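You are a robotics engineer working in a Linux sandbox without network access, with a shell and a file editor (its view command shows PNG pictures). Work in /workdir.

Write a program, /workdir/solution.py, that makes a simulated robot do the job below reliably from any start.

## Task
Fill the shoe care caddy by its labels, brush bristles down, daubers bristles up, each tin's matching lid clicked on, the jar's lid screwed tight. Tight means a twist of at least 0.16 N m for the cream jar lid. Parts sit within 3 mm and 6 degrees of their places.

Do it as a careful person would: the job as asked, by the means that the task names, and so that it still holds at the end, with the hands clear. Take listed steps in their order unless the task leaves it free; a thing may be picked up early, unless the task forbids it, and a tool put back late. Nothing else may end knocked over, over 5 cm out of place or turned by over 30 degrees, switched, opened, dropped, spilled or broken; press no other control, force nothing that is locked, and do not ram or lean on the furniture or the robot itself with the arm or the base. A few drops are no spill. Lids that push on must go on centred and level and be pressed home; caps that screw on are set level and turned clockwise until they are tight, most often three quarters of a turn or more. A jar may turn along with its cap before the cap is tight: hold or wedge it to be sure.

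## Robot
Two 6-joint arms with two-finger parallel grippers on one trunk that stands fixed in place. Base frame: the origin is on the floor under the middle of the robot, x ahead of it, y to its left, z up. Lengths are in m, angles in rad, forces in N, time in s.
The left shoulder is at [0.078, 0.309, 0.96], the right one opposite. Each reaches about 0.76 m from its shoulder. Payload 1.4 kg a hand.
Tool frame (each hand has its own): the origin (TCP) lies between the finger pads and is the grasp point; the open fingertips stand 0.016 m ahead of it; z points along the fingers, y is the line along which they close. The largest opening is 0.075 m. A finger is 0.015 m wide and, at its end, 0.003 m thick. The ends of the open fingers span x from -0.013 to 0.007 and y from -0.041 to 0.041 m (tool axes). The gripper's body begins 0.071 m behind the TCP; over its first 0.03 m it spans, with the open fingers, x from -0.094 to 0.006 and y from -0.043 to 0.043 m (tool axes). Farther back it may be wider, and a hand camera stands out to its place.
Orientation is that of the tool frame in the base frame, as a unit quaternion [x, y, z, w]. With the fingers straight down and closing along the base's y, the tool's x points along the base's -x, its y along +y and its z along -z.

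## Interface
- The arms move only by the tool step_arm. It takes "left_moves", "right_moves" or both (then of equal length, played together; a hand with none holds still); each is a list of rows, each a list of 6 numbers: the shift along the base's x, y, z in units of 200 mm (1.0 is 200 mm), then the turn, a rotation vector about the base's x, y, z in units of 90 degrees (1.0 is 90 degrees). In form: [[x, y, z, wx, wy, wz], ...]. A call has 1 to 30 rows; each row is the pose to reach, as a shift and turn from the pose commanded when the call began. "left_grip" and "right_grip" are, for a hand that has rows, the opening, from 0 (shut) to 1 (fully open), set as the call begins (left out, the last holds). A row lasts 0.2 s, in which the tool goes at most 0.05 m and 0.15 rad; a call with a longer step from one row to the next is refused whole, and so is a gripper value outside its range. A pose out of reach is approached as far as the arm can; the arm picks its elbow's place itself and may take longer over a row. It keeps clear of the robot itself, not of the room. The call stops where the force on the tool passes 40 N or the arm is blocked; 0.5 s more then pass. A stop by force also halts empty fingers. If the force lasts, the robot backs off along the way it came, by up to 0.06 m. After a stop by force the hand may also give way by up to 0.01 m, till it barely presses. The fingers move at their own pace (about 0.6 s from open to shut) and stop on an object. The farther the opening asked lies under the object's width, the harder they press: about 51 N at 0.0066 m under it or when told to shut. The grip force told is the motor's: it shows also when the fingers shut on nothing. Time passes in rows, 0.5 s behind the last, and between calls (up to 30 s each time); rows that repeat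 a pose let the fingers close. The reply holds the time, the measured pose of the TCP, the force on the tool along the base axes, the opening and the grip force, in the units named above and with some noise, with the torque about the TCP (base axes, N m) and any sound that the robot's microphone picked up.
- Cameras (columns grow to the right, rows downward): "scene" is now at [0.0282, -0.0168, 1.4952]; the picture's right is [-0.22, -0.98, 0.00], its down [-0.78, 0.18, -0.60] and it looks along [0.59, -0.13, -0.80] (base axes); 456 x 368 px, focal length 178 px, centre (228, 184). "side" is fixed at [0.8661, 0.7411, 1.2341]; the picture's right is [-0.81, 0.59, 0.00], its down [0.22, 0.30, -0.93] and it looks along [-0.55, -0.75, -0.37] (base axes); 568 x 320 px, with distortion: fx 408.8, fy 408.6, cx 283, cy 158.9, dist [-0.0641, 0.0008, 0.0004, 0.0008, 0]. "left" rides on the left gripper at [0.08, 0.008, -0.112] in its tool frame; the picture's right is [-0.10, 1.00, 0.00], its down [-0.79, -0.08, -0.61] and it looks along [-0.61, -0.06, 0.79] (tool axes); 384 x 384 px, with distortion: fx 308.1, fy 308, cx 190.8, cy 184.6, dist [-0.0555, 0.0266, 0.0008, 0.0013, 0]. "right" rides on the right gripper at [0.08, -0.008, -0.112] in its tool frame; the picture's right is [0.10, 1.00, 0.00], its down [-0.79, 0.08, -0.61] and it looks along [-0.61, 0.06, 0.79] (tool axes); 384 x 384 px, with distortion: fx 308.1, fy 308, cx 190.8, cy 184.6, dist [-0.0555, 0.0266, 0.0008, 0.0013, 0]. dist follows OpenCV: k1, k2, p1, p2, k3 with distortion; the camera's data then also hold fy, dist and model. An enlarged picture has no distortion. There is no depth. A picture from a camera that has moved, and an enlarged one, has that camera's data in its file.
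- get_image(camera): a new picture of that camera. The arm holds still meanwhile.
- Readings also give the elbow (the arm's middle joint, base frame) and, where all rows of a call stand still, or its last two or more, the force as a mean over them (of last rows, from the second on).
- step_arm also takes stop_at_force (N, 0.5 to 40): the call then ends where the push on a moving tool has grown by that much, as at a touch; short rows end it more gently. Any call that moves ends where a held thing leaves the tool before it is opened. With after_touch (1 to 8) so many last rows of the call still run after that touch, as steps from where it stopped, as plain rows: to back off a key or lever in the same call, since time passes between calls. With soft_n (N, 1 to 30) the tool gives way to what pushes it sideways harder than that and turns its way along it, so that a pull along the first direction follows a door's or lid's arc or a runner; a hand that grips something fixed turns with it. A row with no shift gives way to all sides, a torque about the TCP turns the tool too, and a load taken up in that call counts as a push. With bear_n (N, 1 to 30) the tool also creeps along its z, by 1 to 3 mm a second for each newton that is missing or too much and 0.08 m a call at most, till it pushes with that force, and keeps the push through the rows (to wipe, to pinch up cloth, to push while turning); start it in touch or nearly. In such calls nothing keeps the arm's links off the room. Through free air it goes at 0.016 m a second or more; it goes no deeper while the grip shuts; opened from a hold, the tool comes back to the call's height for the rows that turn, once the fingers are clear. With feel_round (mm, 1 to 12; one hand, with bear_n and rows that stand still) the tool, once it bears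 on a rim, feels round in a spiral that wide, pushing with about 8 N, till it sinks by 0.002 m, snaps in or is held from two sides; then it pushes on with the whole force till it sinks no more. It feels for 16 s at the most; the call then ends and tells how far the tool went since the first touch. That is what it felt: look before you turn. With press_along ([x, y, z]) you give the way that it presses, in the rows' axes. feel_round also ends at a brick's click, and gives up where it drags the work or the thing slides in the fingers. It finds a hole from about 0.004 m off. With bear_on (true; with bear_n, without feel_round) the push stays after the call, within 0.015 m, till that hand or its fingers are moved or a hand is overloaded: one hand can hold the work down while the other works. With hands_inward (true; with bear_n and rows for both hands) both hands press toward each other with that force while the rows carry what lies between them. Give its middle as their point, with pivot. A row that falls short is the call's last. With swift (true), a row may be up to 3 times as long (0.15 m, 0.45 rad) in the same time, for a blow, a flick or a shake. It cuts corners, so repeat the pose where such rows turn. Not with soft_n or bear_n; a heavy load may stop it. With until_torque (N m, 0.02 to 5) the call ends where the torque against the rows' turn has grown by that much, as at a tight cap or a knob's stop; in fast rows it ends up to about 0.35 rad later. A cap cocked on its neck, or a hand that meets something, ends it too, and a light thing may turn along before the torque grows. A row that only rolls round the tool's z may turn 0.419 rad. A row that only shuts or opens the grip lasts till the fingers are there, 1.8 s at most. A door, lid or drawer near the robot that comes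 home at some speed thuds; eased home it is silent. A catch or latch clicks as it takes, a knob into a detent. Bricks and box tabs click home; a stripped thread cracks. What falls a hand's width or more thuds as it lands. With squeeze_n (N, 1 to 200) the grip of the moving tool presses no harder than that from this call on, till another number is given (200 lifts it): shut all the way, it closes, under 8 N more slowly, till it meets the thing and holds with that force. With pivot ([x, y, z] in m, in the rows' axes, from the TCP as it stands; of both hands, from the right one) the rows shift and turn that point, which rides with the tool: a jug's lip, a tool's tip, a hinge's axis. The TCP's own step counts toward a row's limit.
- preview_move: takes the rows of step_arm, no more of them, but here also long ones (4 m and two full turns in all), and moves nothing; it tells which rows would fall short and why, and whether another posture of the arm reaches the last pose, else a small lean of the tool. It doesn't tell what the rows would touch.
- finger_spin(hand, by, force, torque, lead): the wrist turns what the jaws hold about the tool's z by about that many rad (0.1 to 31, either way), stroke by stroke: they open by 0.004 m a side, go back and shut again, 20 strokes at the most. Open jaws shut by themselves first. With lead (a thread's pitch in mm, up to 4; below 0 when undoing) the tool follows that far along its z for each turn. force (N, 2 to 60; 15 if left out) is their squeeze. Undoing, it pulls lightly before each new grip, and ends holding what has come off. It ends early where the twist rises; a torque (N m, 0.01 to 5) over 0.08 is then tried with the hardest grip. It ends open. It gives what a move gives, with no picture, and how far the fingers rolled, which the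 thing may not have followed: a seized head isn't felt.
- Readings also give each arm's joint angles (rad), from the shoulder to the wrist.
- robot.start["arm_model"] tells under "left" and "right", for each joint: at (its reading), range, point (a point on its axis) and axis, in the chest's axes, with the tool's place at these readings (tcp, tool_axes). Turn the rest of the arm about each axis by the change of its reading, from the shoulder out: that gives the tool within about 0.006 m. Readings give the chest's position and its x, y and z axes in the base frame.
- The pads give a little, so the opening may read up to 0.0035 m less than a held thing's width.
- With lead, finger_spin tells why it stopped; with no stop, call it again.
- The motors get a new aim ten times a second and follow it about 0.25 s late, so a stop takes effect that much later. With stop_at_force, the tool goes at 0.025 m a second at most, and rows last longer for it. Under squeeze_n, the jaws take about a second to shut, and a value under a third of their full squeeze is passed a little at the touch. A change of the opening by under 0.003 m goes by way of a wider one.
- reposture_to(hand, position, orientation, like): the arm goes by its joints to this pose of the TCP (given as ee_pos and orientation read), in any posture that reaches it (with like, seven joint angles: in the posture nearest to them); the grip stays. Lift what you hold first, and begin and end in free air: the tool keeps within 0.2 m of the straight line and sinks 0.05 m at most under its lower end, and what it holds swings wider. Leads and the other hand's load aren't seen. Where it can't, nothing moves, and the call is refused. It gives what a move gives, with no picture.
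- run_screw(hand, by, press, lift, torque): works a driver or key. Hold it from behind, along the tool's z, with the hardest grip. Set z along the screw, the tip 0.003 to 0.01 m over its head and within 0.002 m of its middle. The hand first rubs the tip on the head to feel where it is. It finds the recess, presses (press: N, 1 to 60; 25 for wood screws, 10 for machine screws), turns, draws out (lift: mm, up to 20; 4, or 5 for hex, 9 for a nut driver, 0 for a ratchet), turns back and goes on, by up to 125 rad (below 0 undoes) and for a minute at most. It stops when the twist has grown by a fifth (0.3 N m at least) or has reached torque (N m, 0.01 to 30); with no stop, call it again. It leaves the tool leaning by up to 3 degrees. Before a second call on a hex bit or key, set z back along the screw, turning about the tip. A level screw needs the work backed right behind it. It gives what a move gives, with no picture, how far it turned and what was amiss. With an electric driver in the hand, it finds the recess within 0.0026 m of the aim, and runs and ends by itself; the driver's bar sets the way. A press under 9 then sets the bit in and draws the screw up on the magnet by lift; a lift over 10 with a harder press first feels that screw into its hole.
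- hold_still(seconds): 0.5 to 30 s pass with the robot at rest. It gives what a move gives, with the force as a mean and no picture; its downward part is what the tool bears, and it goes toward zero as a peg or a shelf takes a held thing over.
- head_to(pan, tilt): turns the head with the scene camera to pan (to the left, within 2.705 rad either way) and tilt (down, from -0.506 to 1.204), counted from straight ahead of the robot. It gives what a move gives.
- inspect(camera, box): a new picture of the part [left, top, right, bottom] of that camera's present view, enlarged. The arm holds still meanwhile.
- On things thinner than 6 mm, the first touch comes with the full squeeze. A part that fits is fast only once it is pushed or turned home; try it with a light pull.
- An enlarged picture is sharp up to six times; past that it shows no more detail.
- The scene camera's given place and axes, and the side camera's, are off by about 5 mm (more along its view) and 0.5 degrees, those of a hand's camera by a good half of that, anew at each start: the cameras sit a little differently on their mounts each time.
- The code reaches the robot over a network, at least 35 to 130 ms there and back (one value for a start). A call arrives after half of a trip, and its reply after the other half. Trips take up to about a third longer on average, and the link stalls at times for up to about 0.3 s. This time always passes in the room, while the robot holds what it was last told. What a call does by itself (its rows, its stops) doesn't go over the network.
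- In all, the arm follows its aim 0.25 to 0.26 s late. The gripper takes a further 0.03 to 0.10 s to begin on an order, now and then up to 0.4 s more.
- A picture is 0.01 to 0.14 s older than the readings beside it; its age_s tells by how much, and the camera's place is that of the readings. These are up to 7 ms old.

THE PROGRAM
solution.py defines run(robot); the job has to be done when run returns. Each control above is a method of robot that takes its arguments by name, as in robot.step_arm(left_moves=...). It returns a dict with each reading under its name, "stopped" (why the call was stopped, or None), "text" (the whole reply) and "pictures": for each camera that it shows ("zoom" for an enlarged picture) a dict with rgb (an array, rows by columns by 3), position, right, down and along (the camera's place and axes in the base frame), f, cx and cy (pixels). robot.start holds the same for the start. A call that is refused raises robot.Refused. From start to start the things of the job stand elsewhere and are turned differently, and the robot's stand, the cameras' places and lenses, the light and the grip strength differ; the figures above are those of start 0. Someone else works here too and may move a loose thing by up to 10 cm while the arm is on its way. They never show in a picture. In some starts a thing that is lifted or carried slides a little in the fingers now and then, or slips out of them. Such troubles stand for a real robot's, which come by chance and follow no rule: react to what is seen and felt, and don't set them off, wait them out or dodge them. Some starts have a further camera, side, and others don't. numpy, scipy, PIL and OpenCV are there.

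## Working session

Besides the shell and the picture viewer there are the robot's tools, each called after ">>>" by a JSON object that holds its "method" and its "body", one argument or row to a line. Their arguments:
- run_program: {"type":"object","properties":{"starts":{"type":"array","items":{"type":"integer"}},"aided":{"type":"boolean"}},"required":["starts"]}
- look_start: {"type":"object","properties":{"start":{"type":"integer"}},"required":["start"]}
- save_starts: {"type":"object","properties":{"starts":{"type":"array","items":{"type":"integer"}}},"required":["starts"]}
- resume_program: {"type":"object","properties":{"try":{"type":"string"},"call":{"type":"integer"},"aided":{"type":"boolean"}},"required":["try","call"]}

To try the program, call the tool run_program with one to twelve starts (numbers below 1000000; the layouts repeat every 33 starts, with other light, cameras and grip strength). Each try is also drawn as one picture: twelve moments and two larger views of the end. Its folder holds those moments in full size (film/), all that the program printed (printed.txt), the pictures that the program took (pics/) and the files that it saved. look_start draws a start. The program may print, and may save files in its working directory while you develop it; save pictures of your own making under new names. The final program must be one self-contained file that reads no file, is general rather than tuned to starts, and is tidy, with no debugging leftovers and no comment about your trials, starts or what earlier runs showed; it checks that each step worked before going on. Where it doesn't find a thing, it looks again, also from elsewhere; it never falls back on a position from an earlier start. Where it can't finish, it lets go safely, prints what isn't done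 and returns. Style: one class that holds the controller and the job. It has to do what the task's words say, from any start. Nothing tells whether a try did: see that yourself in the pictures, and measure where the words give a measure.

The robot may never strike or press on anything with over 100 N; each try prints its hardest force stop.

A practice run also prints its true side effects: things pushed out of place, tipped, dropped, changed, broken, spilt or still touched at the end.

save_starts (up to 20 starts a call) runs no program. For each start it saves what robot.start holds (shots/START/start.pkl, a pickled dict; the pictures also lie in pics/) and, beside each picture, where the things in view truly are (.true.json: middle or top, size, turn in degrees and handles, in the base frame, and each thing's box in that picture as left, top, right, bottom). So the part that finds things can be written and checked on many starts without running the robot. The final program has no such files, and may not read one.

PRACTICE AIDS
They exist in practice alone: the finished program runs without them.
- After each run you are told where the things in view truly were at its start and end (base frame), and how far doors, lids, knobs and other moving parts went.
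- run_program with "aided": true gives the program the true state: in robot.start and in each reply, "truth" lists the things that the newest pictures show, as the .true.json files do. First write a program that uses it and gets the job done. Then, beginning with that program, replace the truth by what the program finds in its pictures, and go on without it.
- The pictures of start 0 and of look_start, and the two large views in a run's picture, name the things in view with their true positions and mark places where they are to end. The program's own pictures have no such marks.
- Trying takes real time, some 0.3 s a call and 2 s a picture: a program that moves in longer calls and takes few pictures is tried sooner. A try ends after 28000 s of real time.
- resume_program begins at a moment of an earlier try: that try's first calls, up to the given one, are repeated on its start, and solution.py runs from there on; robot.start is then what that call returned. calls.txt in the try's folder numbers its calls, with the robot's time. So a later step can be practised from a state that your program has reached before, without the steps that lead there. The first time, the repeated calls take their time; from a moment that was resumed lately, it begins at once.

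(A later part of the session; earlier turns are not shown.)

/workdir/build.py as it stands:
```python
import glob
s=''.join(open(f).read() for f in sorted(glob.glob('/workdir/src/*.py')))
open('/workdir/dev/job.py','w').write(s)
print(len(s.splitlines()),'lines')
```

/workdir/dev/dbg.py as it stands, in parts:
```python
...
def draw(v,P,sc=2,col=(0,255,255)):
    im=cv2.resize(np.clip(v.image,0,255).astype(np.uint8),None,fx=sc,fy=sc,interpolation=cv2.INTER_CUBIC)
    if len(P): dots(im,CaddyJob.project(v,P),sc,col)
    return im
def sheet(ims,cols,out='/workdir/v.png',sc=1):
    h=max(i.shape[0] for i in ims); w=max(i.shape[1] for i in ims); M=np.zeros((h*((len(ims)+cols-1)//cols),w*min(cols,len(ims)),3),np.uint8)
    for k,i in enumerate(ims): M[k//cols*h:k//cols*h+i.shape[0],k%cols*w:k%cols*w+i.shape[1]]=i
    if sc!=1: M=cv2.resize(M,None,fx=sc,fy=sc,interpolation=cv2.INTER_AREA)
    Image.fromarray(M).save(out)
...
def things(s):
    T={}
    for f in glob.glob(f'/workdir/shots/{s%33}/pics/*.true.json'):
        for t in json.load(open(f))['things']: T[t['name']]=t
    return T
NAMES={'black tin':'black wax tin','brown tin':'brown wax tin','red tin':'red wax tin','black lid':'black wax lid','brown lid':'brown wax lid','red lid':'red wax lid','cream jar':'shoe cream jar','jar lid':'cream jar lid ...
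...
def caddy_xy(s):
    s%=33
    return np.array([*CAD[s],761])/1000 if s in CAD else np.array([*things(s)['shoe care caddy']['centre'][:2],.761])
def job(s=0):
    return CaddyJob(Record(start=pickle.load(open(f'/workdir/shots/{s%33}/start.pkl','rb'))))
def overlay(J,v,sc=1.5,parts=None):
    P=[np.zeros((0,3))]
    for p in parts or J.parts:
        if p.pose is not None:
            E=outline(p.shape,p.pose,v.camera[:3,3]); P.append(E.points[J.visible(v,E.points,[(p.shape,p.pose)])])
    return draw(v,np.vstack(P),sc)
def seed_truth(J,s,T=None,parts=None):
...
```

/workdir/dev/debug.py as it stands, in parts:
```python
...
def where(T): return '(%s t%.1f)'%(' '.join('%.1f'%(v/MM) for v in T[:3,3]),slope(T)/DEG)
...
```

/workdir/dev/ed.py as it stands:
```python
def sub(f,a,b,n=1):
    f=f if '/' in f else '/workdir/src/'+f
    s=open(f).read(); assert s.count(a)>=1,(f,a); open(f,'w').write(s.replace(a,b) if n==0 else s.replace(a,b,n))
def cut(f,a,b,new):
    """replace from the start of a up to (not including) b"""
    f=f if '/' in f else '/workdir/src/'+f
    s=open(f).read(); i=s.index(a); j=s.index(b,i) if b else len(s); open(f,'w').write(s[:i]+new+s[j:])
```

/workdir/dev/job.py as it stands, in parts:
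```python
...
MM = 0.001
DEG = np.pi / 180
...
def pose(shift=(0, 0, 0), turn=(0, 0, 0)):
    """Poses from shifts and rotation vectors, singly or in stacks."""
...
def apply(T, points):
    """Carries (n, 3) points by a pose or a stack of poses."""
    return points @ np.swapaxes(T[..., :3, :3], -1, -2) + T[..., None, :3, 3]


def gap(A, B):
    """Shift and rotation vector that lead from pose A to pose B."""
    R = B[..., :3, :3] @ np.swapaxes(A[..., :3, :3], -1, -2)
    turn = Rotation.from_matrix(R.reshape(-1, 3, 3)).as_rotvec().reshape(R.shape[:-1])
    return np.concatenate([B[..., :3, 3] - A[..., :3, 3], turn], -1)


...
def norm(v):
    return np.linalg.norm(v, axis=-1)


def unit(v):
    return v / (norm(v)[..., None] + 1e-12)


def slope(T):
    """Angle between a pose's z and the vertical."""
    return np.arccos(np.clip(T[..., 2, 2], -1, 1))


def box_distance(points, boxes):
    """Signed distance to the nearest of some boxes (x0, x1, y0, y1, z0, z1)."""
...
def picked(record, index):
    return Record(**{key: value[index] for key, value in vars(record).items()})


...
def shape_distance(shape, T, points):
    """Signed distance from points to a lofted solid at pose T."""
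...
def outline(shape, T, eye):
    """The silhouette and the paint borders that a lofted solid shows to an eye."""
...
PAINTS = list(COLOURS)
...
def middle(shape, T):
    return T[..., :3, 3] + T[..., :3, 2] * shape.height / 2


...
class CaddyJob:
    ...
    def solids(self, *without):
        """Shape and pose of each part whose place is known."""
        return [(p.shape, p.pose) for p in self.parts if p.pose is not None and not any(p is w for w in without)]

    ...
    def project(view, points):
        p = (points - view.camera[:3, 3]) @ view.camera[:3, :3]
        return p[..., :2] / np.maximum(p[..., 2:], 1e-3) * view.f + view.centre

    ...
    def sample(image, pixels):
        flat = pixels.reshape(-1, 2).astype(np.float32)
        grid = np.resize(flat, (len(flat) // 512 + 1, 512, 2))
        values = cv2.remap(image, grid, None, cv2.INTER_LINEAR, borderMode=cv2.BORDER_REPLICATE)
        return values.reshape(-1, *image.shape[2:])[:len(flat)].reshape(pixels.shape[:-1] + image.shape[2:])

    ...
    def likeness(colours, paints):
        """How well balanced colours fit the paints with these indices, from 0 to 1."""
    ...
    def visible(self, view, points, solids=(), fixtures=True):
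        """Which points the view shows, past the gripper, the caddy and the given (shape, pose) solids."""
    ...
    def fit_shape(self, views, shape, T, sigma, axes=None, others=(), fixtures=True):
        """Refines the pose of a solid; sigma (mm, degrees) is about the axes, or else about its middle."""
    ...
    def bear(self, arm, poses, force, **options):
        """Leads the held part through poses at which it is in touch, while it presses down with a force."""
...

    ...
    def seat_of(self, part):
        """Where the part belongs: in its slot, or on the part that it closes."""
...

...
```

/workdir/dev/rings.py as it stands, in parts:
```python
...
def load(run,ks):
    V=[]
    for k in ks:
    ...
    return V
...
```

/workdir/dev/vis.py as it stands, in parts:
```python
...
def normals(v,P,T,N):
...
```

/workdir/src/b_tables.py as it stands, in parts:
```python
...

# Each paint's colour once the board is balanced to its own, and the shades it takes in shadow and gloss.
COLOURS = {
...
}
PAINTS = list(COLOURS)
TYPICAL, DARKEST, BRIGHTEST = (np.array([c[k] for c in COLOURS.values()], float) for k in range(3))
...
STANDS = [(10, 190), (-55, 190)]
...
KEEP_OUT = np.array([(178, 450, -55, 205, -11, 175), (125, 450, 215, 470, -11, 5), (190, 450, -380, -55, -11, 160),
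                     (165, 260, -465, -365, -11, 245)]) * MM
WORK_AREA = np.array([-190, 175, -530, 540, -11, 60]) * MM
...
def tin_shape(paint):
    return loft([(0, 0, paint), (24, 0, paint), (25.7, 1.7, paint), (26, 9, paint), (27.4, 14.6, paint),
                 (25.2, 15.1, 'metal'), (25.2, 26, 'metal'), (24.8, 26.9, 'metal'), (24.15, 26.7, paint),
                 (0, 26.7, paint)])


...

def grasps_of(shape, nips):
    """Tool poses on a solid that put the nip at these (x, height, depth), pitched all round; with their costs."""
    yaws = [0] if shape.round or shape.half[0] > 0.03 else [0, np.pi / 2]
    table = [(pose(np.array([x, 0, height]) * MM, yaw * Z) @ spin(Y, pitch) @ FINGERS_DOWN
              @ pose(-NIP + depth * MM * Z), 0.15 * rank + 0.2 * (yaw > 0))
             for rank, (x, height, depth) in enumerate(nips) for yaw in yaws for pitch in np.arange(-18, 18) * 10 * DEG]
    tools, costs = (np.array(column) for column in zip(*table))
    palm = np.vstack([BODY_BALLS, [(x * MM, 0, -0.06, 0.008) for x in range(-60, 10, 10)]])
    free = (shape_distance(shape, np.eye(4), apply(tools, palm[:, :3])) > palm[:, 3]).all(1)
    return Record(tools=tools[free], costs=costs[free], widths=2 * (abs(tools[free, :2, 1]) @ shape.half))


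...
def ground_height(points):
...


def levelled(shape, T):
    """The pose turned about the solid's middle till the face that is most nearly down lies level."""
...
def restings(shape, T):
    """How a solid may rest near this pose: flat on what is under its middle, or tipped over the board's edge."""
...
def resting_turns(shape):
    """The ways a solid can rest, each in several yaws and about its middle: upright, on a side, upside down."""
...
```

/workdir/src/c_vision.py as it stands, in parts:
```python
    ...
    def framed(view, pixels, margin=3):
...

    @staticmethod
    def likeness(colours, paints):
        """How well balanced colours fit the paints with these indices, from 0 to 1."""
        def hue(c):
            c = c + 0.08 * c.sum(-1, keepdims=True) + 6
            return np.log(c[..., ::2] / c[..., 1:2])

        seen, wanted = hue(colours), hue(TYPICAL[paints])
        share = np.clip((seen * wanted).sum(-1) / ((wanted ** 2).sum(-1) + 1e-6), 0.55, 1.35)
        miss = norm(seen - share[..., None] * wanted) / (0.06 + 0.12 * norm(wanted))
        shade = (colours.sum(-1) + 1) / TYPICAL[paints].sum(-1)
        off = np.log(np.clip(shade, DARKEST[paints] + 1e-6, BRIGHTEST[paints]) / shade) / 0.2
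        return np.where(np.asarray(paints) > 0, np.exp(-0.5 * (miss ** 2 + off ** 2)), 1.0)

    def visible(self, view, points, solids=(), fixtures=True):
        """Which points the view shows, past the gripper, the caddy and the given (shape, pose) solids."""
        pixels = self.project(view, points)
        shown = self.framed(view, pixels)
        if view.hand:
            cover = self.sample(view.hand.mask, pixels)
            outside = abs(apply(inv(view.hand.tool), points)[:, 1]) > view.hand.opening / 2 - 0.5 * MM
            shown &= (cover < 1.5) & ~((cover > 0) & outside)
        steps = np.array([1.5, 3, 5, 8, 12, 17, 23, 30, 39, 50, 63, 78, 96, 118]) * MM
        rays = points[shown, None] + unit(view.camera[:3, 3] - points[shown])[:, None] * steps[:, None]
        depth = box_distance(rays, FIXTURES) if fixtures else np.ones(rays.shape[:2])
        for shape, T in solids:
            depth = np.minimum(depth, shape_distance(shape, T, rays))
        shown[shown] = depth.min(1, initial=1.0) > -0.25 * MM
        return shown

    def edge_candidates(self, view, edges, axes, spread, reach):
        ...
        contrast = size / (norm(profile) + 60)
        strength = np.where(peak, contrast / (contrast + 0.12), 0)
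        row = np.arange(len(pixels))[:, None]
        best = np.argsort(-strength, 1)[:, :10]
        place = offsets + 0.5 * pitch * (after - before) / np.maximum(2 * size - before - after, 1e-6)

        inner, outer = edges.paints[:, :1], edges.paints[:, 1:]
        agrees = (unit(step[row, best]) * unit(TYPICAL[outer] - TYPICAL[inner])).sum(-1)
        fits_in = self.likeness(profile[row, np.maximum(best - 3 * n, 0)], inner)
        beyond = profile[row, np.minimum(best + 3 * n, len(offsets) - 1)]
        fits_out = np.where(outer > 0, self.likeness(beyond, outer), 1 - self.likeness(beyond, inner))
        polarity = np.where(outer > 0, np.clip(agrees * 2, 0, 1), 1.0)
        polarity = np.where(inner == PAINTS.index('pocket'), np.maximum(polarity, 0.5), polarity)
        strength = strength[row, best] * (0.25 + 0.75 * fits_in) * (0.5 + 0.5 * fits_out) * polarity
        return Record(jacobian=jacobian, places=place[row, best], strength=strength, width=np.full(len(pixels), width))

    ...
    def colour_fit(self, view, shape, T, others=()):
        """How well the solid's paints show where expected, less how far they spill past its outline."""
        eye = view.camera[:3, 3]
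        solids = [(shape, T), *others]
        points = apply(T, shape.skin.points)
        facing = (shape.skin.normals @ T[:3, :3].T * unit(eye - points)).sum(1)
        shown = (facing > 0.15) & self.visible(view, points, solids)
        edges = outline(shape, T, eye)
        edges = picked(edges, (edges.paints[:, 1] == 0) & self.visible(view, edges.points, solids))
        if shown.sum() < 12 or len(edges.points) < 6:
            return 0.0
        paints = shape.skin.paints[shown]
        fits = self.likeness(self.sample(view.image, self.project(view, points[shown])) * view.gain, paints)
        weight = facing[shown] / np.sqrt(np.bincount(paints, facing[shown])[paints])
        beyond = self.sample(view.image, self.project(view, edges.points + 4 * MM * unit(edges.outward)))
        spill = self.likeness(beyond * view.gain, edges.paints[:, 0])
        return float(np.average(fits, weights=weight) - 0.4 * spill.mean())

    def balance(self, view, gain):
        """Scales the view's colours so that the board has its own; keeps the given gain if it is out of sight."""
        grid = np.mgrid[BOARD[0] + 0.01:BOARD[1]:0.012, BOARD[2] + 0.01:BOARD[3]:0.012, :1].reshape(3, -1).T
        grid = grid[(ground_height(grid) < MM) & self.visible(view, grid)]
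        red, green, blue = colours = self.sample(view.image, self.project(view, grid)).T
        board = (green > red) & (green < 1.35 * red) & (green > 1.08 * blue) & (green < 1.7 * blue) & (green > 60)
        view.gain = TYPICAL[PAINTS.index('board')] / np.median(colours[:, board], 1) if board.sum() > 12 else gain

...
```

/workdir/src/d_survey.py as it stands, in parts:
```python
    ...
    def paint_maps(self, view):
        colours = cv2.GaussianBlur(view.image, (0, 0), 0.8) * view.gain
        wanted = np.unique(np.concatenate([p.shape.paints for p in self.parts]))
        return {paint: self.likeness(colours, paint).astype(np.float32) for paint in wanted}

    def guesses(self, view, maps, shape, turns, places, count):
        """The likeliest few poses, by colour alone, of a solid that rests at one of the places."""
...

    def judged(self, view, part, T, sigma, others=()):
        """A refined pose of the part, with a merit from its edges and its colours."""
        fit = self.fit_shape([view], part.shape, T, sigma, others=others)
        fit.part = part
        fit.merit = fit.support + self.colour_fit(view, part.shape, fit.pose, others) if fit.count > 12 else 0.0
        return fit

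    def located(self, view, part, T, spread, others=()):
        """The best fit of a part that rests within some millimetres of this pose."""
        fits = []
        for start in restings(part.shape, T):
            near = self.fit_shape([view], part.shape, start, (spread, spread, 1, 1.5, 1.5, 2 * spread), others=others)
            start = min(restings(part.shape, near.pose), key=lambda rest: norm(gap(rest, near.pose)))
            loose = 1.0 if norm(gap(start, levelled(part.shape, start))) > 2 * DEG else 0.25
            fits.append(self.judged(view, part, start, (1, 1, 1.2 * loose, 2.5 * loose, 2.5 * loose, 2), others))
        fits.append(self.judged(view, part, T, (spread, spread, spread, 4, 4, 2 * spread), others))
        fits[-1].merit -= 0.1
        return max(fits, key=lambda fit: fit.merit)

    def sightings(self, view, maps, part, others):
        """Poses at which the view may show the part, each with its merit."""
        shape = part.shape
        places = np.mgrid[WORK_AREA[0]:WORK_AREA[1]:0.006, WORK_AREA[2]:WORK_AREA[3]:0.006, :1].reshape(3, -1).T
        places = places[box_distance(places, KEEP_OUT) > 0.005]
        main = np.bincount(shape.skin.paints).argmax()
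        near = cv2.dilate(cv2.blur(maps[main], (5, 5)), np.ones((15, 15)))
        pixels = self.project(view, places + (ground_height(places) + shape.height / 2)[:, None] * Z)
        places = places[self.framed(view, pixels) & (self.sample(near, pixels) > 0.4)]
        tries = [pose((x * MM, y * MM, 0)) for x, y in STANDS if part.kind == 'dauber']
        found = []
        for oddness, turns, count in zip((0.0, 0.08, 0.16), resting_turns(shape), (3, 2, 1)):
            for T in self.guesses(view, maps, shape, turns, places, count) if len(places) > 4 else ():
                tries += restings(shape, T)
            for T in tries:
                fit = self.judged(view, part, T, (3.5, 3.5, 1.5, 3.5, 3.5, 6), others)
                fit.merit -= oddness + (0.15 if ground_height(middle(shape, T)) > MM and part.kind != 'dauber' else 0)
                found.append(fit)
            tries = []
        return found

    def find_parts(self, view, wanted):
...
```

>>> {"method": "resume_program", "body": {
  "try": "031_start3",
  "call": 399,
  "aided": true
}}

```text
start 3: the program ran to its end; ended at 670 s after 38 calls; force stops 0; side effects: cream lid is still touched; picture: runs/032_start3/film.png
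truly, at the start (base frame, m): black wax tin middle [0.316, 0.099, 0.775], turned -11.0 degrees; brown wax tin middle [0.364, 0.274, 0.771], turned 45.0 degrees; red wax tin middle [0.426, 0.119, 0.775], turned 89.0 degrees; shoe cream jar middle [0.448, 0.233, 0.787], turned -59.0 degrees; horsehair brush middle [0.438, -0.499, 0.779], turned -72.0 degrees; suede block middle [0.255, -0.542, 0.778], turned 139.0 degrees; black dauber middle [0.395, 0.04, 0.811], turned -90.0 degrees; white dauber middle [0.282, 0.033, 0.811], turned 179.0 degrees; black wax lid middle [0.445, -0.385, 0.769], turned -90.0 degrees; brown wax lid middle [0.219, -0.32, 0.765], turned -163.0 degrees; red wax lid middle [0.345, -0.496, 0.769], turned 35.0 degrees; cream jar lid middle [0.241, 0.271, 0.764], turned -61.0 degrees; shoe care caddy middle [0.385, -0.15, 0.782], turned -90.0 degrees; shoe care work board middle [0.365, -0.15, 0.768], turned -90.0 degrees; loose side post middle [0.661, -0.105, 0.926], turned -112.0 degrees; lower side post middle [0.641, -0.2, 0.832], turned -88.0 degrees
truly, at the end (base frame, m): black wax tin middle [0.348, -0.039, 0.785], turned -14.0 degrees; brown wax tin middle [0.348, -0.112, 0.785], turned -96.0 degrees; shoe cream jar middle [0.348, -0.261, 0.797], turned -77.0 degrees; horsehair brush middle [0.447, -0.069, 0.789], turned 90.0 degrees; suede block middle [0.448, -0.172, 0.788], turned -90.0 degrees; black dauber middle [0.395, 0.04, 0.811], turned -90.0 degrees; white dauber middle [0.282, 0.033, 0.811], turned 179.0 degrees; black wax lid middle [0.445, -0.385, 0.769], turned -90.0 degrees; brown wax lid middle [0.219, -0.32, 0.765], turned -163.0 degrees; red wax lid middle [0.349, -0.187, 0.794], turned 89.0 degrees; cream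 jar lid middle [0.348, -0.261, 0.819], turned -134.0 degrees; shoe care caddy middle [0.385, -0.15, 0.782], turned -90.0 degrees; shoe care work board middle [0.365, -0.15, 0.768], turned -90.0 degrees; lower side post middle [0.641, -0.2, 0.832], turned -88.0 degrees; loose side post middle [0.661, -0.105, 0.926], turned -112.0 degrees; shoe brush middle [0.757, -0.24, 0.761], turned 1.0 degrees
```

```bash
cd /workdir && grep -v -e follow -e ' cal ' -e '^ \[' runs/032*/log.txt | cut -c12-260
```

```text
 a60 lag [-0.7  1.9  0.4 -0.7 -2.1  0.9] F [-4.4  0.2  6.8] Mz 0.07 [0.5 1.8 -1.4 | -0.2 0.5 -59.6]  (1, -118.0, 0.82, 'rel', 247.0)
 a80 lag [-0.6  4.   1.6 -2.8 -2.9  1.3] F [-1.2  2.5 16.9] Mz 0.13 [1.5 1.1 -3.3 | -0.2 0.5 -79.2]  (0, -118.0, 0.82, 'rel', 267.0)
 a90 lag [-0.7  5.9  3.1 -5.7 -3.1  1.2] F [ 1.7  2.7 24.4] Mz 0.13 [0.9 0.8 -4.8 | -0.8 0.7 -89.2]  (0, -119.0, 0.82, 'rel', 276.0)
 a100 lag [-0.5  5.7  3.4 -6.4 -1.7  1.1] F [ 1.5  1.1 26.1] Mz 0.13 [1.2 0.2 -5.1 | -1.0 0.8 -99.4]  (0, -119.0, 0.82, 'rel', 286.0)
 a115 lag [-0.3  3.9  3.6 -7.1  0.2  1.1] F [ 5.9  0.7 21.4] Mz 0.15 [-1.0 -1.5 -4.7 | -0.6 0.3 -114.4]  (1, -119.0, 0.82, 'rel', 301.0)
 a130 lag [-0.3  3.9  3.5 -6.7  2.1  0.9] F [ 6.2  1.2 22.1] Mz 0.14 [-1.1 -2.0 -5.0 | -0.7 0.1 -129.6]  (1, -119.0, 0.82, 'rel', 317.0)
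 a145 lag [-0.1  4.   3.5 -6.1  4.1  0.9] F [ 6.9  0.1 21.9] Mz 0.11 [-1.0 -2.9 -5.3 | -0.5 -0.1 -144.8]  (0, -120.0, 0.819, 'rel', 331.0)
 a160 lag [-0.2  3.9  3.7 -5.6  5.6  1.6] F [ 4.5  0.8 21.5] Mz 0.23 [-1.8 -3.6 -5.9 | -0.7 -0.4 -158.8]  (0, -121.0, 0.819, 'rel', 344.0)
 a180 lag [-0.3  4.1  4.  -4.2  7.2  2.3] F [ 3.8  0.1 23.1] Mz 0.36 [-2.7 -4.6 -6.5 | -0.5 -1.2 -178.1]  (0, -125.0, 0.819, 'rel', 359.0)
 a200 lag [-0.2  4.2  4.4 -2.7  8.4  2. ] F [ 2.6 -0.6 24.7] Mz 0.3 [-3.5 -4.9 -7.0 | 0.5 1.6 161.5]  (0, -144.0, 0.819, 'rel', 360.0)
 a197 lag [ 0.7  5.6  3.5 -3.2  9.8 -1.2] F [-2.4 -0.6 28.1] Mz -0.2 [-3.4 -4.4 -9.7 | 2.4 1.8 162.8]  (0, -143.0, 0.819, 'rel', 361.0)
 a194 lag [ 0.9  5.7  3.3 -2.6  9.8 -2.2] F [ 0.2 -0.8 26.9] Mz -0.28 [-4.3 -4.2 -8.9 | 1.8 1.5 164.6]  (0, -141.0, 0.819, 'rel', 361.0)
 a190 lag [ 0.9  5.7  3.5 -3.6  9.9 -1.6] F [-1.4 -2.8 28.3] Mz -0.31 [-3.5 -3.9 -9.7 | 3.0 1.0 169.0]  (0, -139.0, 0.819, 'rel', 359.0)
 a185 lag [ 1.1  5.4  3.3 -3.8  9.8 -2. ] F [-0.7 -2.7 26. ] Mz -0.33 [-0.3 -3.7 -6.4 | 1.6 0.6 173.6]  (0, -135.0, 0.819, 'rel', 358.0)
 a175 lag [ 1.1  5.5  3.7 -4.5  9.  -1.5] F [-0.1 -2.8 26.3] Mz -0.29 [-0.5 -3.6 -6.8 | -2.6 -0.1 -176.0]  (0, -125.0, 0.819, 'rel', 358.0)
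 a165 lag [ 1.1  5.8  3.3 -5.6  8.3 -2. ] F [ 0.6 -2.1 25.8] Mz -0.27 [-0.2 -2.2 -6.9 | -2.2 0.3 -166.5]  (0, -115.0, 0.819, 'rel', 358.0)
 a150 lag [ 0.9  5.7  3.5 -6.   6.4 -2. ] F [ 0.2 -2.8 24.9] Mz -0.23 [-0.3 -1.8 -6.7 | -2.2 0.3 -151.3]  (0, -100.0, 0.819, 'rel', 358.0)
 a130 lag [ 0.9  5.9  3.3 -6.5  3.9 -2.4] F [ 1.4 -0.4 26.2] Mz -0.3 [-0.2 -1.0 -6.6 | -1.8 0.5 -131.8]  (0, -83.0, 0.819, 'rel', 356.0)
 a110 lag [ 0.4  5.5  3.8 -7.1  0.9 -1.8] F [ 1.6  0.8 25.5] Mz -0.24 [0.5 0.2 -5.9 | -1.8 0.5 -110.7]  (0, -77.0, 0.819, 'rel', 341.0)
```

```bash
cd /workdir
cat > dev/r3.py <<'EOF'
from rings import *
V=load('019',[64,66,68,70,72,74,76,78,80]); sheet([draw(v,[],1) for v in V],3)
EOF
cd dev && python r3.py; ls over; cat t5.py
```

```text
0.pkl
13.pkl
18.pkl
19.pkl
2.pkl
21.pkl
22.pkl
3.pkl
33.pkl
34.pkl
4.pkl
5.pkl
7.pkl
8.pkl
from dbg import *
S=[int(a) for a in sys.argv[1:]] or sorted(int(f.split('/')[-1][:-4]) for f in glob.glob('over/*.pkl'))
ims=[]; low=[]; false=[]
for s in S:
    v=pickle.load(open(f'over/{s}.pkl','rb')); v.image=v.image.astype(np.float32); J=job(s); T=things(s); t0=time.time()
    found=J.find_parts(v,J.parts); line=''; errs=[]
    for p in J.parts:
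        t=T[NAMES[p.name]]; c=np.array(t['centre'])-caddy_xy(s)
        F=[f for f in found if f.part is p]
        bad=[f.merit for f in F if norm(middle(p.shape,f.pose)-c)>.02]
        if p.pose is None: line+=f' MISSING {p.name}({max([f.merit for f in F]+[0]):.2f})'; continue
        m=[f.merit for f in F if f.pose is p.pose]; m=m[0] if m else -1
        e=(middle(p.shape,p.pose)-c)*1000; dt=slope(p.pose)/DEG-t['tilt']; errs.append([*e,dt])
        low.append((round(m,2),s,p.name)); false.append((round(max(bad+[0]),2),round(m,2),s,p.name))
        if norm(e)>4 or abs(dt)>7: line+=f' {p.name} e={e.round()} dt={dt:.0f} m={m:.2f};'
    print(s,'%.1fs'%(time.time()-t0),np.median(np.abs(errs),0),line)
    ims.append(overlay(J,v,1.5))
print('lowest',sorted(low)[:10]); print('false',sorted(false)[::-1][:10])
sheet(ims[:3],1)
```

View /workdir/v.png

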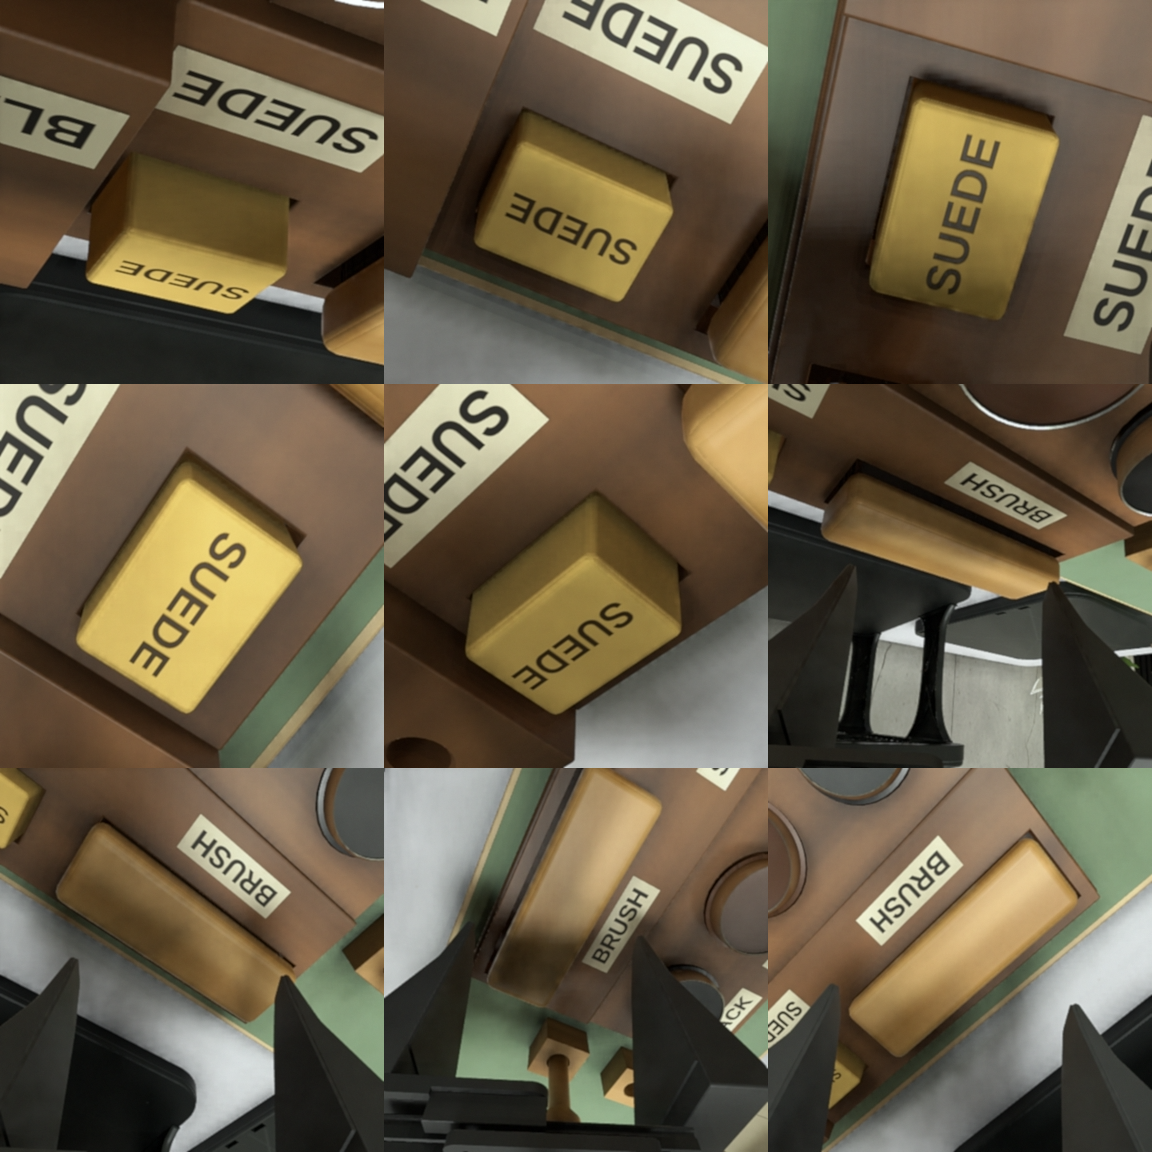

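```bash
cd /workdir/dev && cat > t11.py <<'EOF'
from dbg import *
import collections
S=sorted(int(f.split('/')[-1][:-4]) for f in glob.glob('over/*.pkl')); C=collections.defaultdict(list); ims=[]
for s in S:
    v=pickle.load(open(f'over/{s}.pkl','rb')); v.image=v.image.astype(np.float32); J=job(s); seed_truth(J,s); row=[]
    for p in J.parts:
        if p.kind=='jar' and slope(p.pose)>1: continue
        f=J.fit_shape([v],p.shape,p.pose,(1,1,.5,1,1,2),others=J.solids(p)); T=f.pose; eye=v.camera[:3,3]
        P=apply(T,p.shape.skin.points); n=p.shape.skin.normals@T[:3,:3].T; sh=((n*unit(eye-P)).sum(1)>.3)&J.visible(v,P,J.solids(p)+[(p.shape,T)])
        col=J.sample(v.image,J.project(v,P))*v.gain
        for k in np.unique(p.shape.skin.paints):
            for nm,m in (('top',n[:,2]>.7),('side',n[:,2]<=.7)):
                m=m&sh&(p.shape.skin.paints==k)
                if m.sum()>4: C[p.name,PAINTS[k],nm].append(np.median(col[m],0))
    if s in (0,7,13,18,21,22):
        for p in J.parts:
            u=J.project(v,middle(p.shape,p.pose)).astype(int); im=np.pad(np.clip(v.image*v.gain,0,255).astype(np.uint8),((60,60),(60,60),(0,0)))
            ims.append(cv2.resize(im[u[1]+12:u[1]+108,u[0]+12:u[0]+108],None,fx=1.15,fy=1.15,interpolation=cv2.INTER_CUBIC))
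for k,c in C.items():
    c=np.array(c); cc=c+.08*c.sum(1,keepdims=True)+6; h=np.log(cc[:,::2]/cc[:,1:2])
    print('%-36s'%' '.join(k),np.median(c,0).round(),'sum',np.percentile(c.sum(1),[0,100]).round(),'hue',np.median(h,0),h.std(0),'like %.2f'%J.likeness(c,PAINTS.index(k[1])).min())
sheet(ims,12); print(v.f,v.image.shape)
EOF
python t11.py
```

```text
black tin metal top                  [ 95. 101.  86.] sum [258. 369.] hue [-0.02 -0.11] [0.02 0.03] like 0.44
black tin metal side                 [ 99. 108.  88.] sum [277. 397.] hue [-0.07 -0.17] [0.04 0.06] like 0.02
black tin black top                  [64. 64. 61.] sum [149. 318.] hue [ 0.   -0.04] [0.01 0.01] like 0.71
black tin black side                 [25. 31. 22.] sum [ 59. 180.] hue [-0.13 -0.22] [0.08 0.11] like 0.00
black lid black top                  [41. 41. 40.] sum [116. 128.] hue [ 0.01 -0.02] [0.01 0.01] like 0.81
black lid black side                 [26. 30. 24.] sum [74. 87.] hue [-0.1  -0.17] [0.02 0.02] like 0.00
brown tin metal top                  [108. 101.  90.] sum [258. 370.] hue [ 0.06 -0.11] [0.02 0.05] like 0.15
brown tin metal side                 [ 99. 108.  81.] sum [274. 356.] hue [-0.06 -0.2 ] [0.03 0.02] like 0.02
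brown tin brown top                  [88. 60. 44.] sum [163. 226.] hue [ 0.3  -0.22] [0.04 0.05] like 0.94
brown tin brown side                 [52. 39. 22.] sum [ 85. 166.] hue [ 0.21 -0.38] [0.07 0.08] like 0.05
brown lid brown top                  [130.  78.  43.] sum [210. 301.] hue [ 0.39 -0.41] [0.03 0.05] like 0.54
brown lid brown side                 [85. 60. 44.] sum [130. 248.] hue [ 0.26 -0.23] [0.02 0.09] like 0.21
red tin metal side                   [107. 104.  78.] sum [231. 297.] hue [ 0.03 -0.21] [0.05 0.03] like 0.00
red tin red top                      [125.  50.  47.] sum [208. 238.] hue [ 0.7  -0.05] [0.03 0.01] like 0.96
red tin red side                     [70. 28. 20.] sum [ 94. 224.] hue [ 0.66 -0.23] [0.15 0.04] like 0.02
red lid red top                      [163.  35.  29.] sum [196. 241.] hue [ 1.15 -0.1 ] [0.05 0.01] like 0.83
red lid red side                     [98. 32. 23.] sum [124. 209.] hue [ 0.85 -0.19] [0.09 0.06] like 0.41
cream jar green side                 [40. 67. 45.] sum [135. 174.] hue [-0.34 -0.28] [0.06 0.03] like 0.57
cream jar china top                  [206. 208. 194.] sum [564. 654.] hue [ 0.   -0.05] [0.02 0.02] like 0.74
cream jar china side                 [154. 154. 137.] sum [399. 485.] hue [-0.01 -0.09] [0.01 0.02] like 0.59
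cream jar cream top                  [248. 241. 200.] sum [658. 736.] hue [ 0.02 -0.16] [0.02 0.02] like 0.72
jar lid green top                    [ 71. 114.  88.] sum [228. 327.] hue [-0.36 -0.21] [0.06 0.03] like 0.93
jar lid green side                   [40. 62. 48.] sum [112. 184.] hue [-0.33 -0.22] [0.05 0.04] like 0.71
brush black side                     [27. 24. 17.] sum [54. 80.] hue [ 0.08 -0.22] [0.04 0.03] like 0.00
brush beech top                      [185. 145.  86.] sum [389. 433.] hue [ 0.2  -0.37] [0.01 0.01] like 0.98
brush beech side                     [129. 100.  58.] sum [224. 327.] hue [ 0.2  -0.39] [0.02 0.02] like 0.90
suede block yellow top               [239. 206. 115.] sum [504. 592.] hue [ 0.13 -0.44] [0.03 0.02] like 0.92
suede block yellow side              [133. 110.  54.] sum [177. 376.] hue [ 0.16 -0.48] [0.03 0.03] like 0.70
black dauber black top               [48. 47. 45.] sum [129. 156.] hue [ 0.01 -0.03] [0.02 0.01] like 0.45
black dauber black side              [29. 25. 21.] sum [56. 92.] hue [ 0.05 -0.15] [0.04 0.03] like 0.00
black dauber beech side              [105.  80.  44.] sum [178. 261.] hue [ 0.23 -0.42] [0.04 0.04] like 0.83
white dauber china top               [201. 198. 179.] sum [519. 615.] hue [ 0.02 -0.08] [0.01 0.01] like 0.86
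white dauber china side              [141. 132. 109.] sum [314. 442.] hue [ 0.05 -0.15] [0.02 0.02] like 0.22
white dauber beech side              [101.  82.  49.] sum [202. 297.] hue [ 0.17 -0.39] [0.04 0.04] like 0.81
red tin metal top                    [125.  96.  84.] sum [272. 322.] hue [ 0.18 -0.12] [0.04 0.02] like 0.00
904.4 (371, 1335, 3)
```

View /workdir/v.png

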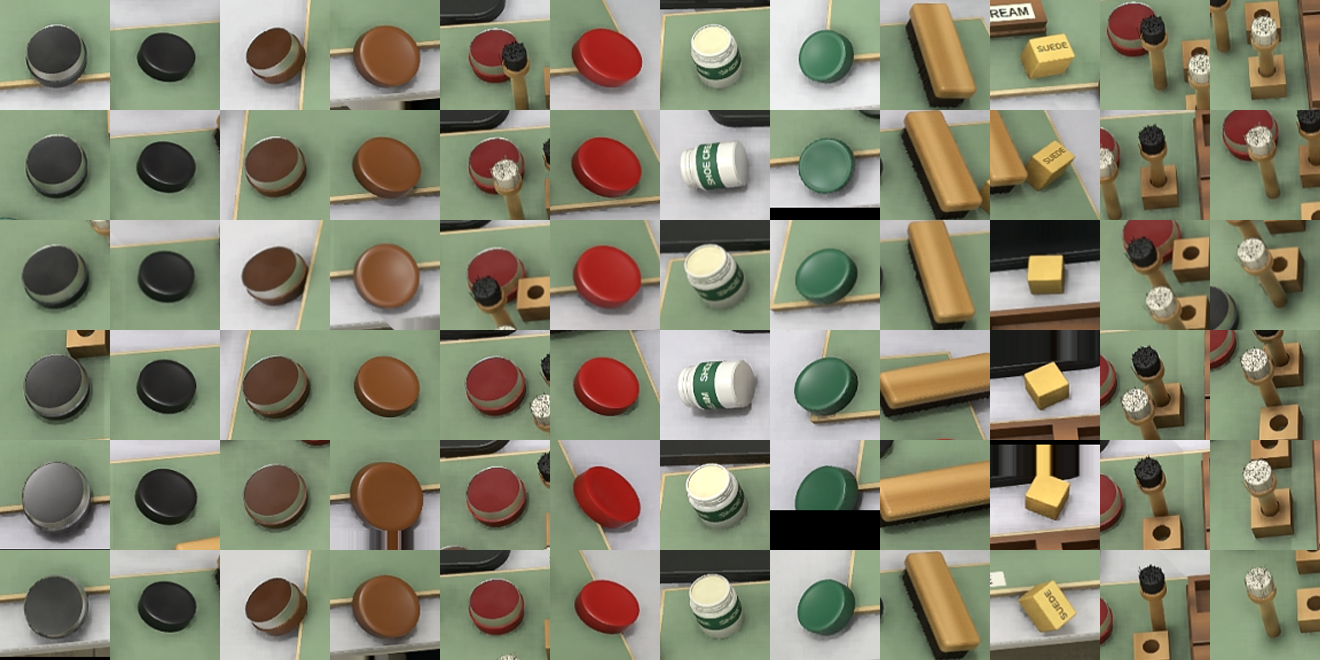

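```bash
cd /workdir && PYTHONPATH=dev python - <<'EOF'
from ed import *
cut('b_tables.py',"# Each paint's colour","PAINTS =","""# Each paint's colour, lit from above once the board is balanced to its own, and the shades it takes in shadow and gloss.
COLOURS = {
    'any': ((128, 128, 128), 0.0, 9.0),
    'board': ((137, 158, 125), 0.4, 1.5),
    'rim': ((200, 170, 120), 0.4, 1.5),
    'wood': ((140, 88, 54), 0.3, 1.6),
    'pocket': ((100, 60, 38), 0.2, 2.0),
    'paper': ((240, 235, 215), 0.4, 1.3),
    'metal': ((175, 178, 168), 0.4, 1.6),
    'black': ((42, 42, 41), 0.1, 1.7),
    'black wax': ((64, 64, 61), 0.3, 2.0),
    'brown': ((130, 78, 43), 0.3, 1.5),
    'brown wax': ((88, 58, 42), 0.3, 1.7),
    'red': ((163, 35, 29), 0.3, 1.5),
    'red wax': ((125, 47, 44), 0.3, 1.6),
    'green': ((68, 114, 87), 0.25, 1.5),
    'china': ((215, 215, 203), 0.45, 1.4),
    'cream': ((245, 238, 198), 0.45, 1.3),
    'beech': ((185, 143, 85), 0.35, 1.4),
    'yellow': ((236, 203, 112), 0.35, 1.3),
}
# An upright face is darker, and the board's light shifts its hue.
SIDE_SHADE, SIDE_HUE = 0.6, np.array([-0.08, -0.13])
""")
sub('b_tables.py',"(24.15, 26.7, paint),\n                 (0, 26.7, paint)])","(24.15, 26.7, f'{paint} wax'),\n                 (0, 26.7, paint)])")
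sub('b_tables.py',"""def grasps_of""","""# The block's faces, the printed one first, each with x along its longer side; and turns that hardly change its outline.
BLOCK_FACES = pose(17 * MM * Z) @ np.array(
    [pose(turn=turn * np.pi / 2) @ pose(half * MM * Z) for turn, half in (
        (0 * Y, 17), (2 * Y, 17), (Y, 18), (-Y, 18), (X, 13), (-X, 13))])
BLOCK_LOOKALIKES = pose(17 * MM * Z, np.arange(4)[:, None] * np.pi / 2 * Y) @ pose(-17 * MM * Z)


def grasps_of""")
cut('c_vision.py',"    def likeness","    def visible",'''    def likeness(colours, paints, side):
        """How well balanced colours fit the paints with these indices, on faces that are so far upright (0 to 1)."""
        def hue(c):
            c = c + 0.08 * c.sum(-1, keepdims=True) + 6
            return np.log(c[..., ::2] / c[..., 1:2])

        side = np.asarray(side, float)
        seen, wanted = hue(colours) - side[..., None] * SIDE_HUE, hue(TYPICAL[paints])
        share = np.clip((seen * wanted).sum(-1) / ((wanted ** 2).sum(-1) + 1e-6), 0.8 - 0.15 * side, 1.2)
        miss = norm(seen - share[..., None] * wanted) / (0.06 + 0.06 * side + 0.12 * norm(wanted))
        shade = (colours.sum(-1) + 1) / TYPICAL[paints].sum(-1) / (1 - side * (1 - SIDE_SHADE))
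        off = np.log(np.clip(shade, DARKEST[paints] + 1e-6, BRIGHTEST[paints]) / shade) / 0.2
        return np.where(np.asarray(paints) > 0, np.exp(-0.5 * (miss ** 2 + off ** 2)), 1.0)

    def any_likeness(self, colours, paints):
        return np.maximum(self.likeness(colours, paints, 0), self.likeness(colours, paints, 1))

''')
sub('c_vision.py',"fits_in = self.likeness(","fits_in = self.any_likeness(")
sub('c_vision.py',"np.where(outer > 0, self.likeness(beyond, outer), 1 - self.likeness(beyond, inner))","np.where(outer > 0, self.any_likeness(beyond, outer), 1 - self.any_likeness(beyond, inner))")
cut('c_vision.py',"        facing = (shape.skin.normals","    def balance",'''        normals = shape.skin.normals @ T[:3, :3].T
        facing = (normals * unit(eye - points)).sum(1)
        shown = (facing > 0.15) & self.visible(view, points, solids)
        edges = outline(shape, T, eye)
        edges = picked(edges, (edges.paints[:, 1] == 0) & self.visible(view, edges.points, solids))
        if shown.sum() < 12 or len(edges.points) < 6:
            return 0.0
        paints = shape.skin.paints[shown]
        fits = self.likeness(self.sample(view.image, self.project(view, points[shown])) * view.gain, paints,
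                             np.clip(1.2 - 1.4 * normals[shown, 2], 0, 1))
        weight = facing[shown] / np.sqrt(np.bincount(paints, facing[shown])[paints])
        beyond = self.sample(view.image, self.project(view, edges.points + 4 * MM * unit(edges.outward)))
        spill = self.likeness(beyond * view.gain, edges.paints[:, 0], 0)
        return float(np.average(fits, weights=weight) - 0.4 * spill.mean())

    def print_fit(self, view, T, others=()):
        """How well the block's print shows on its top, and on no other face."""
        score = 0.0
        for index, face in enumerate(T @ BLOCK_FACES):
            line, blank = (apply(face, np.array([(x, y, 0) for x in range(-12, 13) for y in ys]) * MM)
                           for ys in ((-2, -1, 0, 1, 2), (-7.5, 7.5)))
            if (face[:3, 2] @ unit(view.camera[:3, 3] - face[:3, 3]) > 0.2
                    and self.visible(view, np.vstack([line, blank]), others).mean() > 0.9):
                dark, light = (self.sample(view.image, self.project(view, p)).mean() for p in (line, blank))
                ink = np.clip((0.96 - dark / light) / 0.1, 0, 1)
                score += ink - 0.6 if index == 0 else -ink
        return score

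''')
sub('d_survey.py',"self.likeness(colours, paint).astype","self.likeness(colours, paint, 0.3).astype")
cut('d_survey.py',"    def judged",None,'''    def judged(self, view, part, T, sigma, others=()):
        """A refined pose of the part, with a merit from its edges and its colours."""
        fit = self.fit_shape([view], part.shape, T, sigma, others=others)
        fit.part = part
        fit.merit = fit.support + self.colour_fit(view, part.shape, fit.pose, others) if fit.count > 12 else 0.0
        if part.kind == 'block':
            fit.merit += 0.3 * self.print_fit(view, fit.pose, others)
        return fit

    def at_rest(self, view, part, T, spread, others):
        """Fits of the part in each way that it may rest within some millimetres of this pose."""
        fits = []
        for start in restings(part.shape, T):
            near = self.fit_shape([view], part.shape, start, (spread, spread, 1, 1.5, 1.5, 2 * spread), others=others)
            start = min(restings(part.shape, near.pose), key=lambda rest: norm(gap(rest, near.pose)))
            loose = 1.0 if norm(gap(start, levelled(part.shape, start))) > 2 * DEG else 0.25
            fits.append(self.judged(view, part, start, (1, 1, 1.2 * loose, 2.5 * loose, 2.5 * loose, 2), others))
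        return fits

    def located(self, view, part, T, spread, others=()):
        """The best fit of a loose part near this pose: at rest, or in any attitude if that is clearly better."""
        fits = [self.judged(view, part, T, (spread, spread, spread, 5, 5, 2 * spread), others)]
        fits[0].merit -= 0.1
        fits += self.at_rest(view, part, T, spread, others)
        best = max(fits, key=lambda fit: fit.merit)
        for turn in BLOCK_LOOKALIKES[1:] if part.kind == 'block' else ():
            for fit in self.at_rest(view, part, best.pose @ turn, 1.5, others):
                fit.merit -= 0.03
                fits.append(fit)
        return max(fits, key=lambda fit: fit.merit)

    def sightings(self, view, maps, part, others):
        """Poses at which the view may show the part, each with its merit."""
        shape = part.shape
        places = np.mgrid[WORK_AREA[0]:WORK_AREA[1]:0.006, WORK_AREA[2]:WORK_AREA[3]:0.006, :1].reshape(3, -1).T
        places = places[box_distance(places, KEEP_OUT) > 0.005]
        main = max(set(shape.skin.paints), key=lambda paint: np.sum(
            (shape.skin.paints == paint) * (1 + shape.skin.normals[:, 2]) ** 2))
        reach = int(0.016 * view.f / (view.camera[2, 3] + 0.1)) + 1
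        near = cv2.dilate(cv2.blur(maps[main], (5, 5)), np.ones((reach, reach)))
        pixels = self.project(view, places + (ground_height(places) + shape.height / 2)[:, None] * Z)
        places = places[self.framed(view, pixels) & (self.sample(near, pixels) > 0.3)]
        fixed = [pose((x * MM, y * MM, 0)) for x, y in STANDS if part.kind == 'dauber']
        fixed += [self.seat_of(part)] if part.on is None or part.on.pose is not None else []
        found = [self.judged(view, part, T, (1.2, 1.2, 0.5, 1, 1, 2), others) for T in fixed]
        for oddness, turns, count in zip((0.0, 0.1, 0.2), resting_turns(shape), (3, 2, 1)):
            for T in self.guesses(view, maps, shape, turns, places, count) if len(places) > 4 else ():
                fit = self.located(view, part, T, 3.5, others)
                fit.merit -= oddness + 0.2 * (ground_height(middle(shape, T)) > MM)
                found.append(fit)
        return found

    def find_parts(self, view, wanted):
        """Gives each wanted part the best pose that the view offers and no likelier part claims."""
        maps = self.paint_maps(view)
        for part in wanted:
            part.pose = None
        for enough in (1.15, 0.8):
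            found = [fit for part in wanted if part.pose is None
                     for fit in self.sightings(view, maps, part, self.solids())]
            for fit in sorted(found, key=lambda fit: -fit.merit):
                part = fit.part
                skin = apply(fit.pose, part.shape.skin.points)
                if part.pose is None and fit.merit > enough and all(
                        np.mean(shape_distance(shape, T, skin) < -MM) < 0.04 for shape, T in self.solids(part.on)):
                    part.pose = fit.pose
''')
EOF
python build.py && cat > dev/t5.py <<'EOF'
from dbg import *
import os
os.chdir('/workdir/dev')
S=[int(a) for a in sys.argv[1:]] or sorted(int(f.split('/')[-1][:-4]) for f in glob.glob('over/*.pkl'))
def one(s):
    v=pickle.load(open(f'over/{s}.pkl','rb')); v.image=v.image.astype(np.float32); J=job(s); T=things(s); t0=time.time(); found=[]; sg=J.sightings
    def rec(*a): r=sg(*a); found.extend(r); return r
    J.sightings=rec; J.find_parts(v,J.parts); line=''; errs=[]; low=[]; false=[]
    for p in J.parts:
        t=T[NAMES[p.name]]; c=np.array(t['centre'])-caddy_xy(s)
        F=[f for f in found if f.part is p]
        bad=[f.merit for f in F if norm(middle(p.shape,f.pose)-c)>.02]
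        if p.pose is None: line+=f' MISSING {p.name}({max([f.merit for f in F]+[0]):.2f})'; continue
        m=[f.merit for f in F if f.pose is p.pose]; m=m[0] if m else -1
        e=(middle(p.shape,p.pose)-c)*1000; dt=slope(p.pose)/DEG-t['tilt']; errs.append([*e,dt])
        low.append((round(m,2),s,p.name)); false.append((round(max(bad+[0]),2),round(m,2),s,p.name))
        if norm(e)>4 or abs(dt)>7: line+=f' {p.name} e={e.round()} dt={dt:.0f} m={m:.2f};'
    if line or len(S)<5: print(s,'%.1fs'%(time.time()-t0),np.median(np.abs(errs),0),line,flush=True)
    return low,false,overlay(J,v,1.3) if len(S)<5 else None
import multiprocessing as mp
with mp.Pool(2) as P: R=P.map(one,S)
f=lambda L:[' '.join(map(str,x)) for x in L]
print('lowest',f(sorted(sum([r[0] for r in R],[]))[:10])); print('false',f(sorted(sum([r[1] for r in R],[]))[::-1][:10]))
if len(S)<5: sheet([r[2] for r in R],1)
EOF
OMP_NUM_THREADS=1 OPENBLAS_NUM_THREADS=1 python dev/t5.py
```

```text
1430 lines
0 14.8s [0.44 0.2  0.52 0.63]  jar lid e=[-1. -1.  4.] dt=-19 m=1.59;
4 14.9s [0.51 0.34 0.54 0.82]  brown lid e=[ 2. -2. -7.] dt=-14 m=1.39; brush e=[ 5. -6. -8.] dt=1 m=1.23;
5 12.9s [0.24 0.33 0.54 0.59]  brown tin e=[  5.   5. -11.] dt=0 m=1.22; jar lid e=[  4.   5. -11.] dt=0 m=1.57; MISSING black dauber(0.70)
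8 15.0s [0.31 0.42 0.53 0.66]  cream jar e=[  6.   4. -10.] dt=-3 m=1.07; suede block e=[-0.  1.  1.] dt=-11 m=1.52;
7 14.5s [0.3  0.26 0.54 0.72]  brush e=[  8.  -8. -10.] dt=2 m=1.25;
21 14.4s [0.42 0.41 0.52 0.73]  red lid e=[ 2. -3. -4.] dt=-1 m=1.78;
19 14.5s [0.47 0.33 0.55 0.76]  brush e=[  6.  -8. -11.] dt=1 m=1.27; suede block e=[ 6. -1. -7.] dt=-4 m=1.47;
22 13.1s [0.41 0.23 0.54 0.95]  black dauber e=[-1. -0. -5.] dt=10 m=1.33;
33 14.1s [0.51 0.28 0.52 0.59]  jar lid e=[-1. -1.  4.] dt=-19 m=1.53;
34 14.9s [0.38 0.32 0.55 0.82]  cream jar e=[ 5.  4. -6.] dt=-7 m=0.91; suede block e=[ 2. -2. -2.] dt=11 m=1.46;
lowest ['0.87 13 red tin', '0.91 34 cream jar', '0.94 7 cream jar', '0.96 18 cream jar', '1.05 21 black tin', '1.07 8 cream jar', '1.1 13 black dauber', '1.11 2 white dauber', '1.11 7 red tin', '1.12 3 black dauber']
false ['1.46 1.79 22 red lid', '1.45 1.78 21 red lid', '1.42 1.79 7 red lid', '1.4 1.81 34 red lid', '1.37 1.76 8 red lid', '1.36 1.66 34 brown lid', '1.33 1.71 7 black lid', '1.31 1.75 8 black lid', '1.31 1.71 0 black lid', '1.29 1.71 33 black lid']
```

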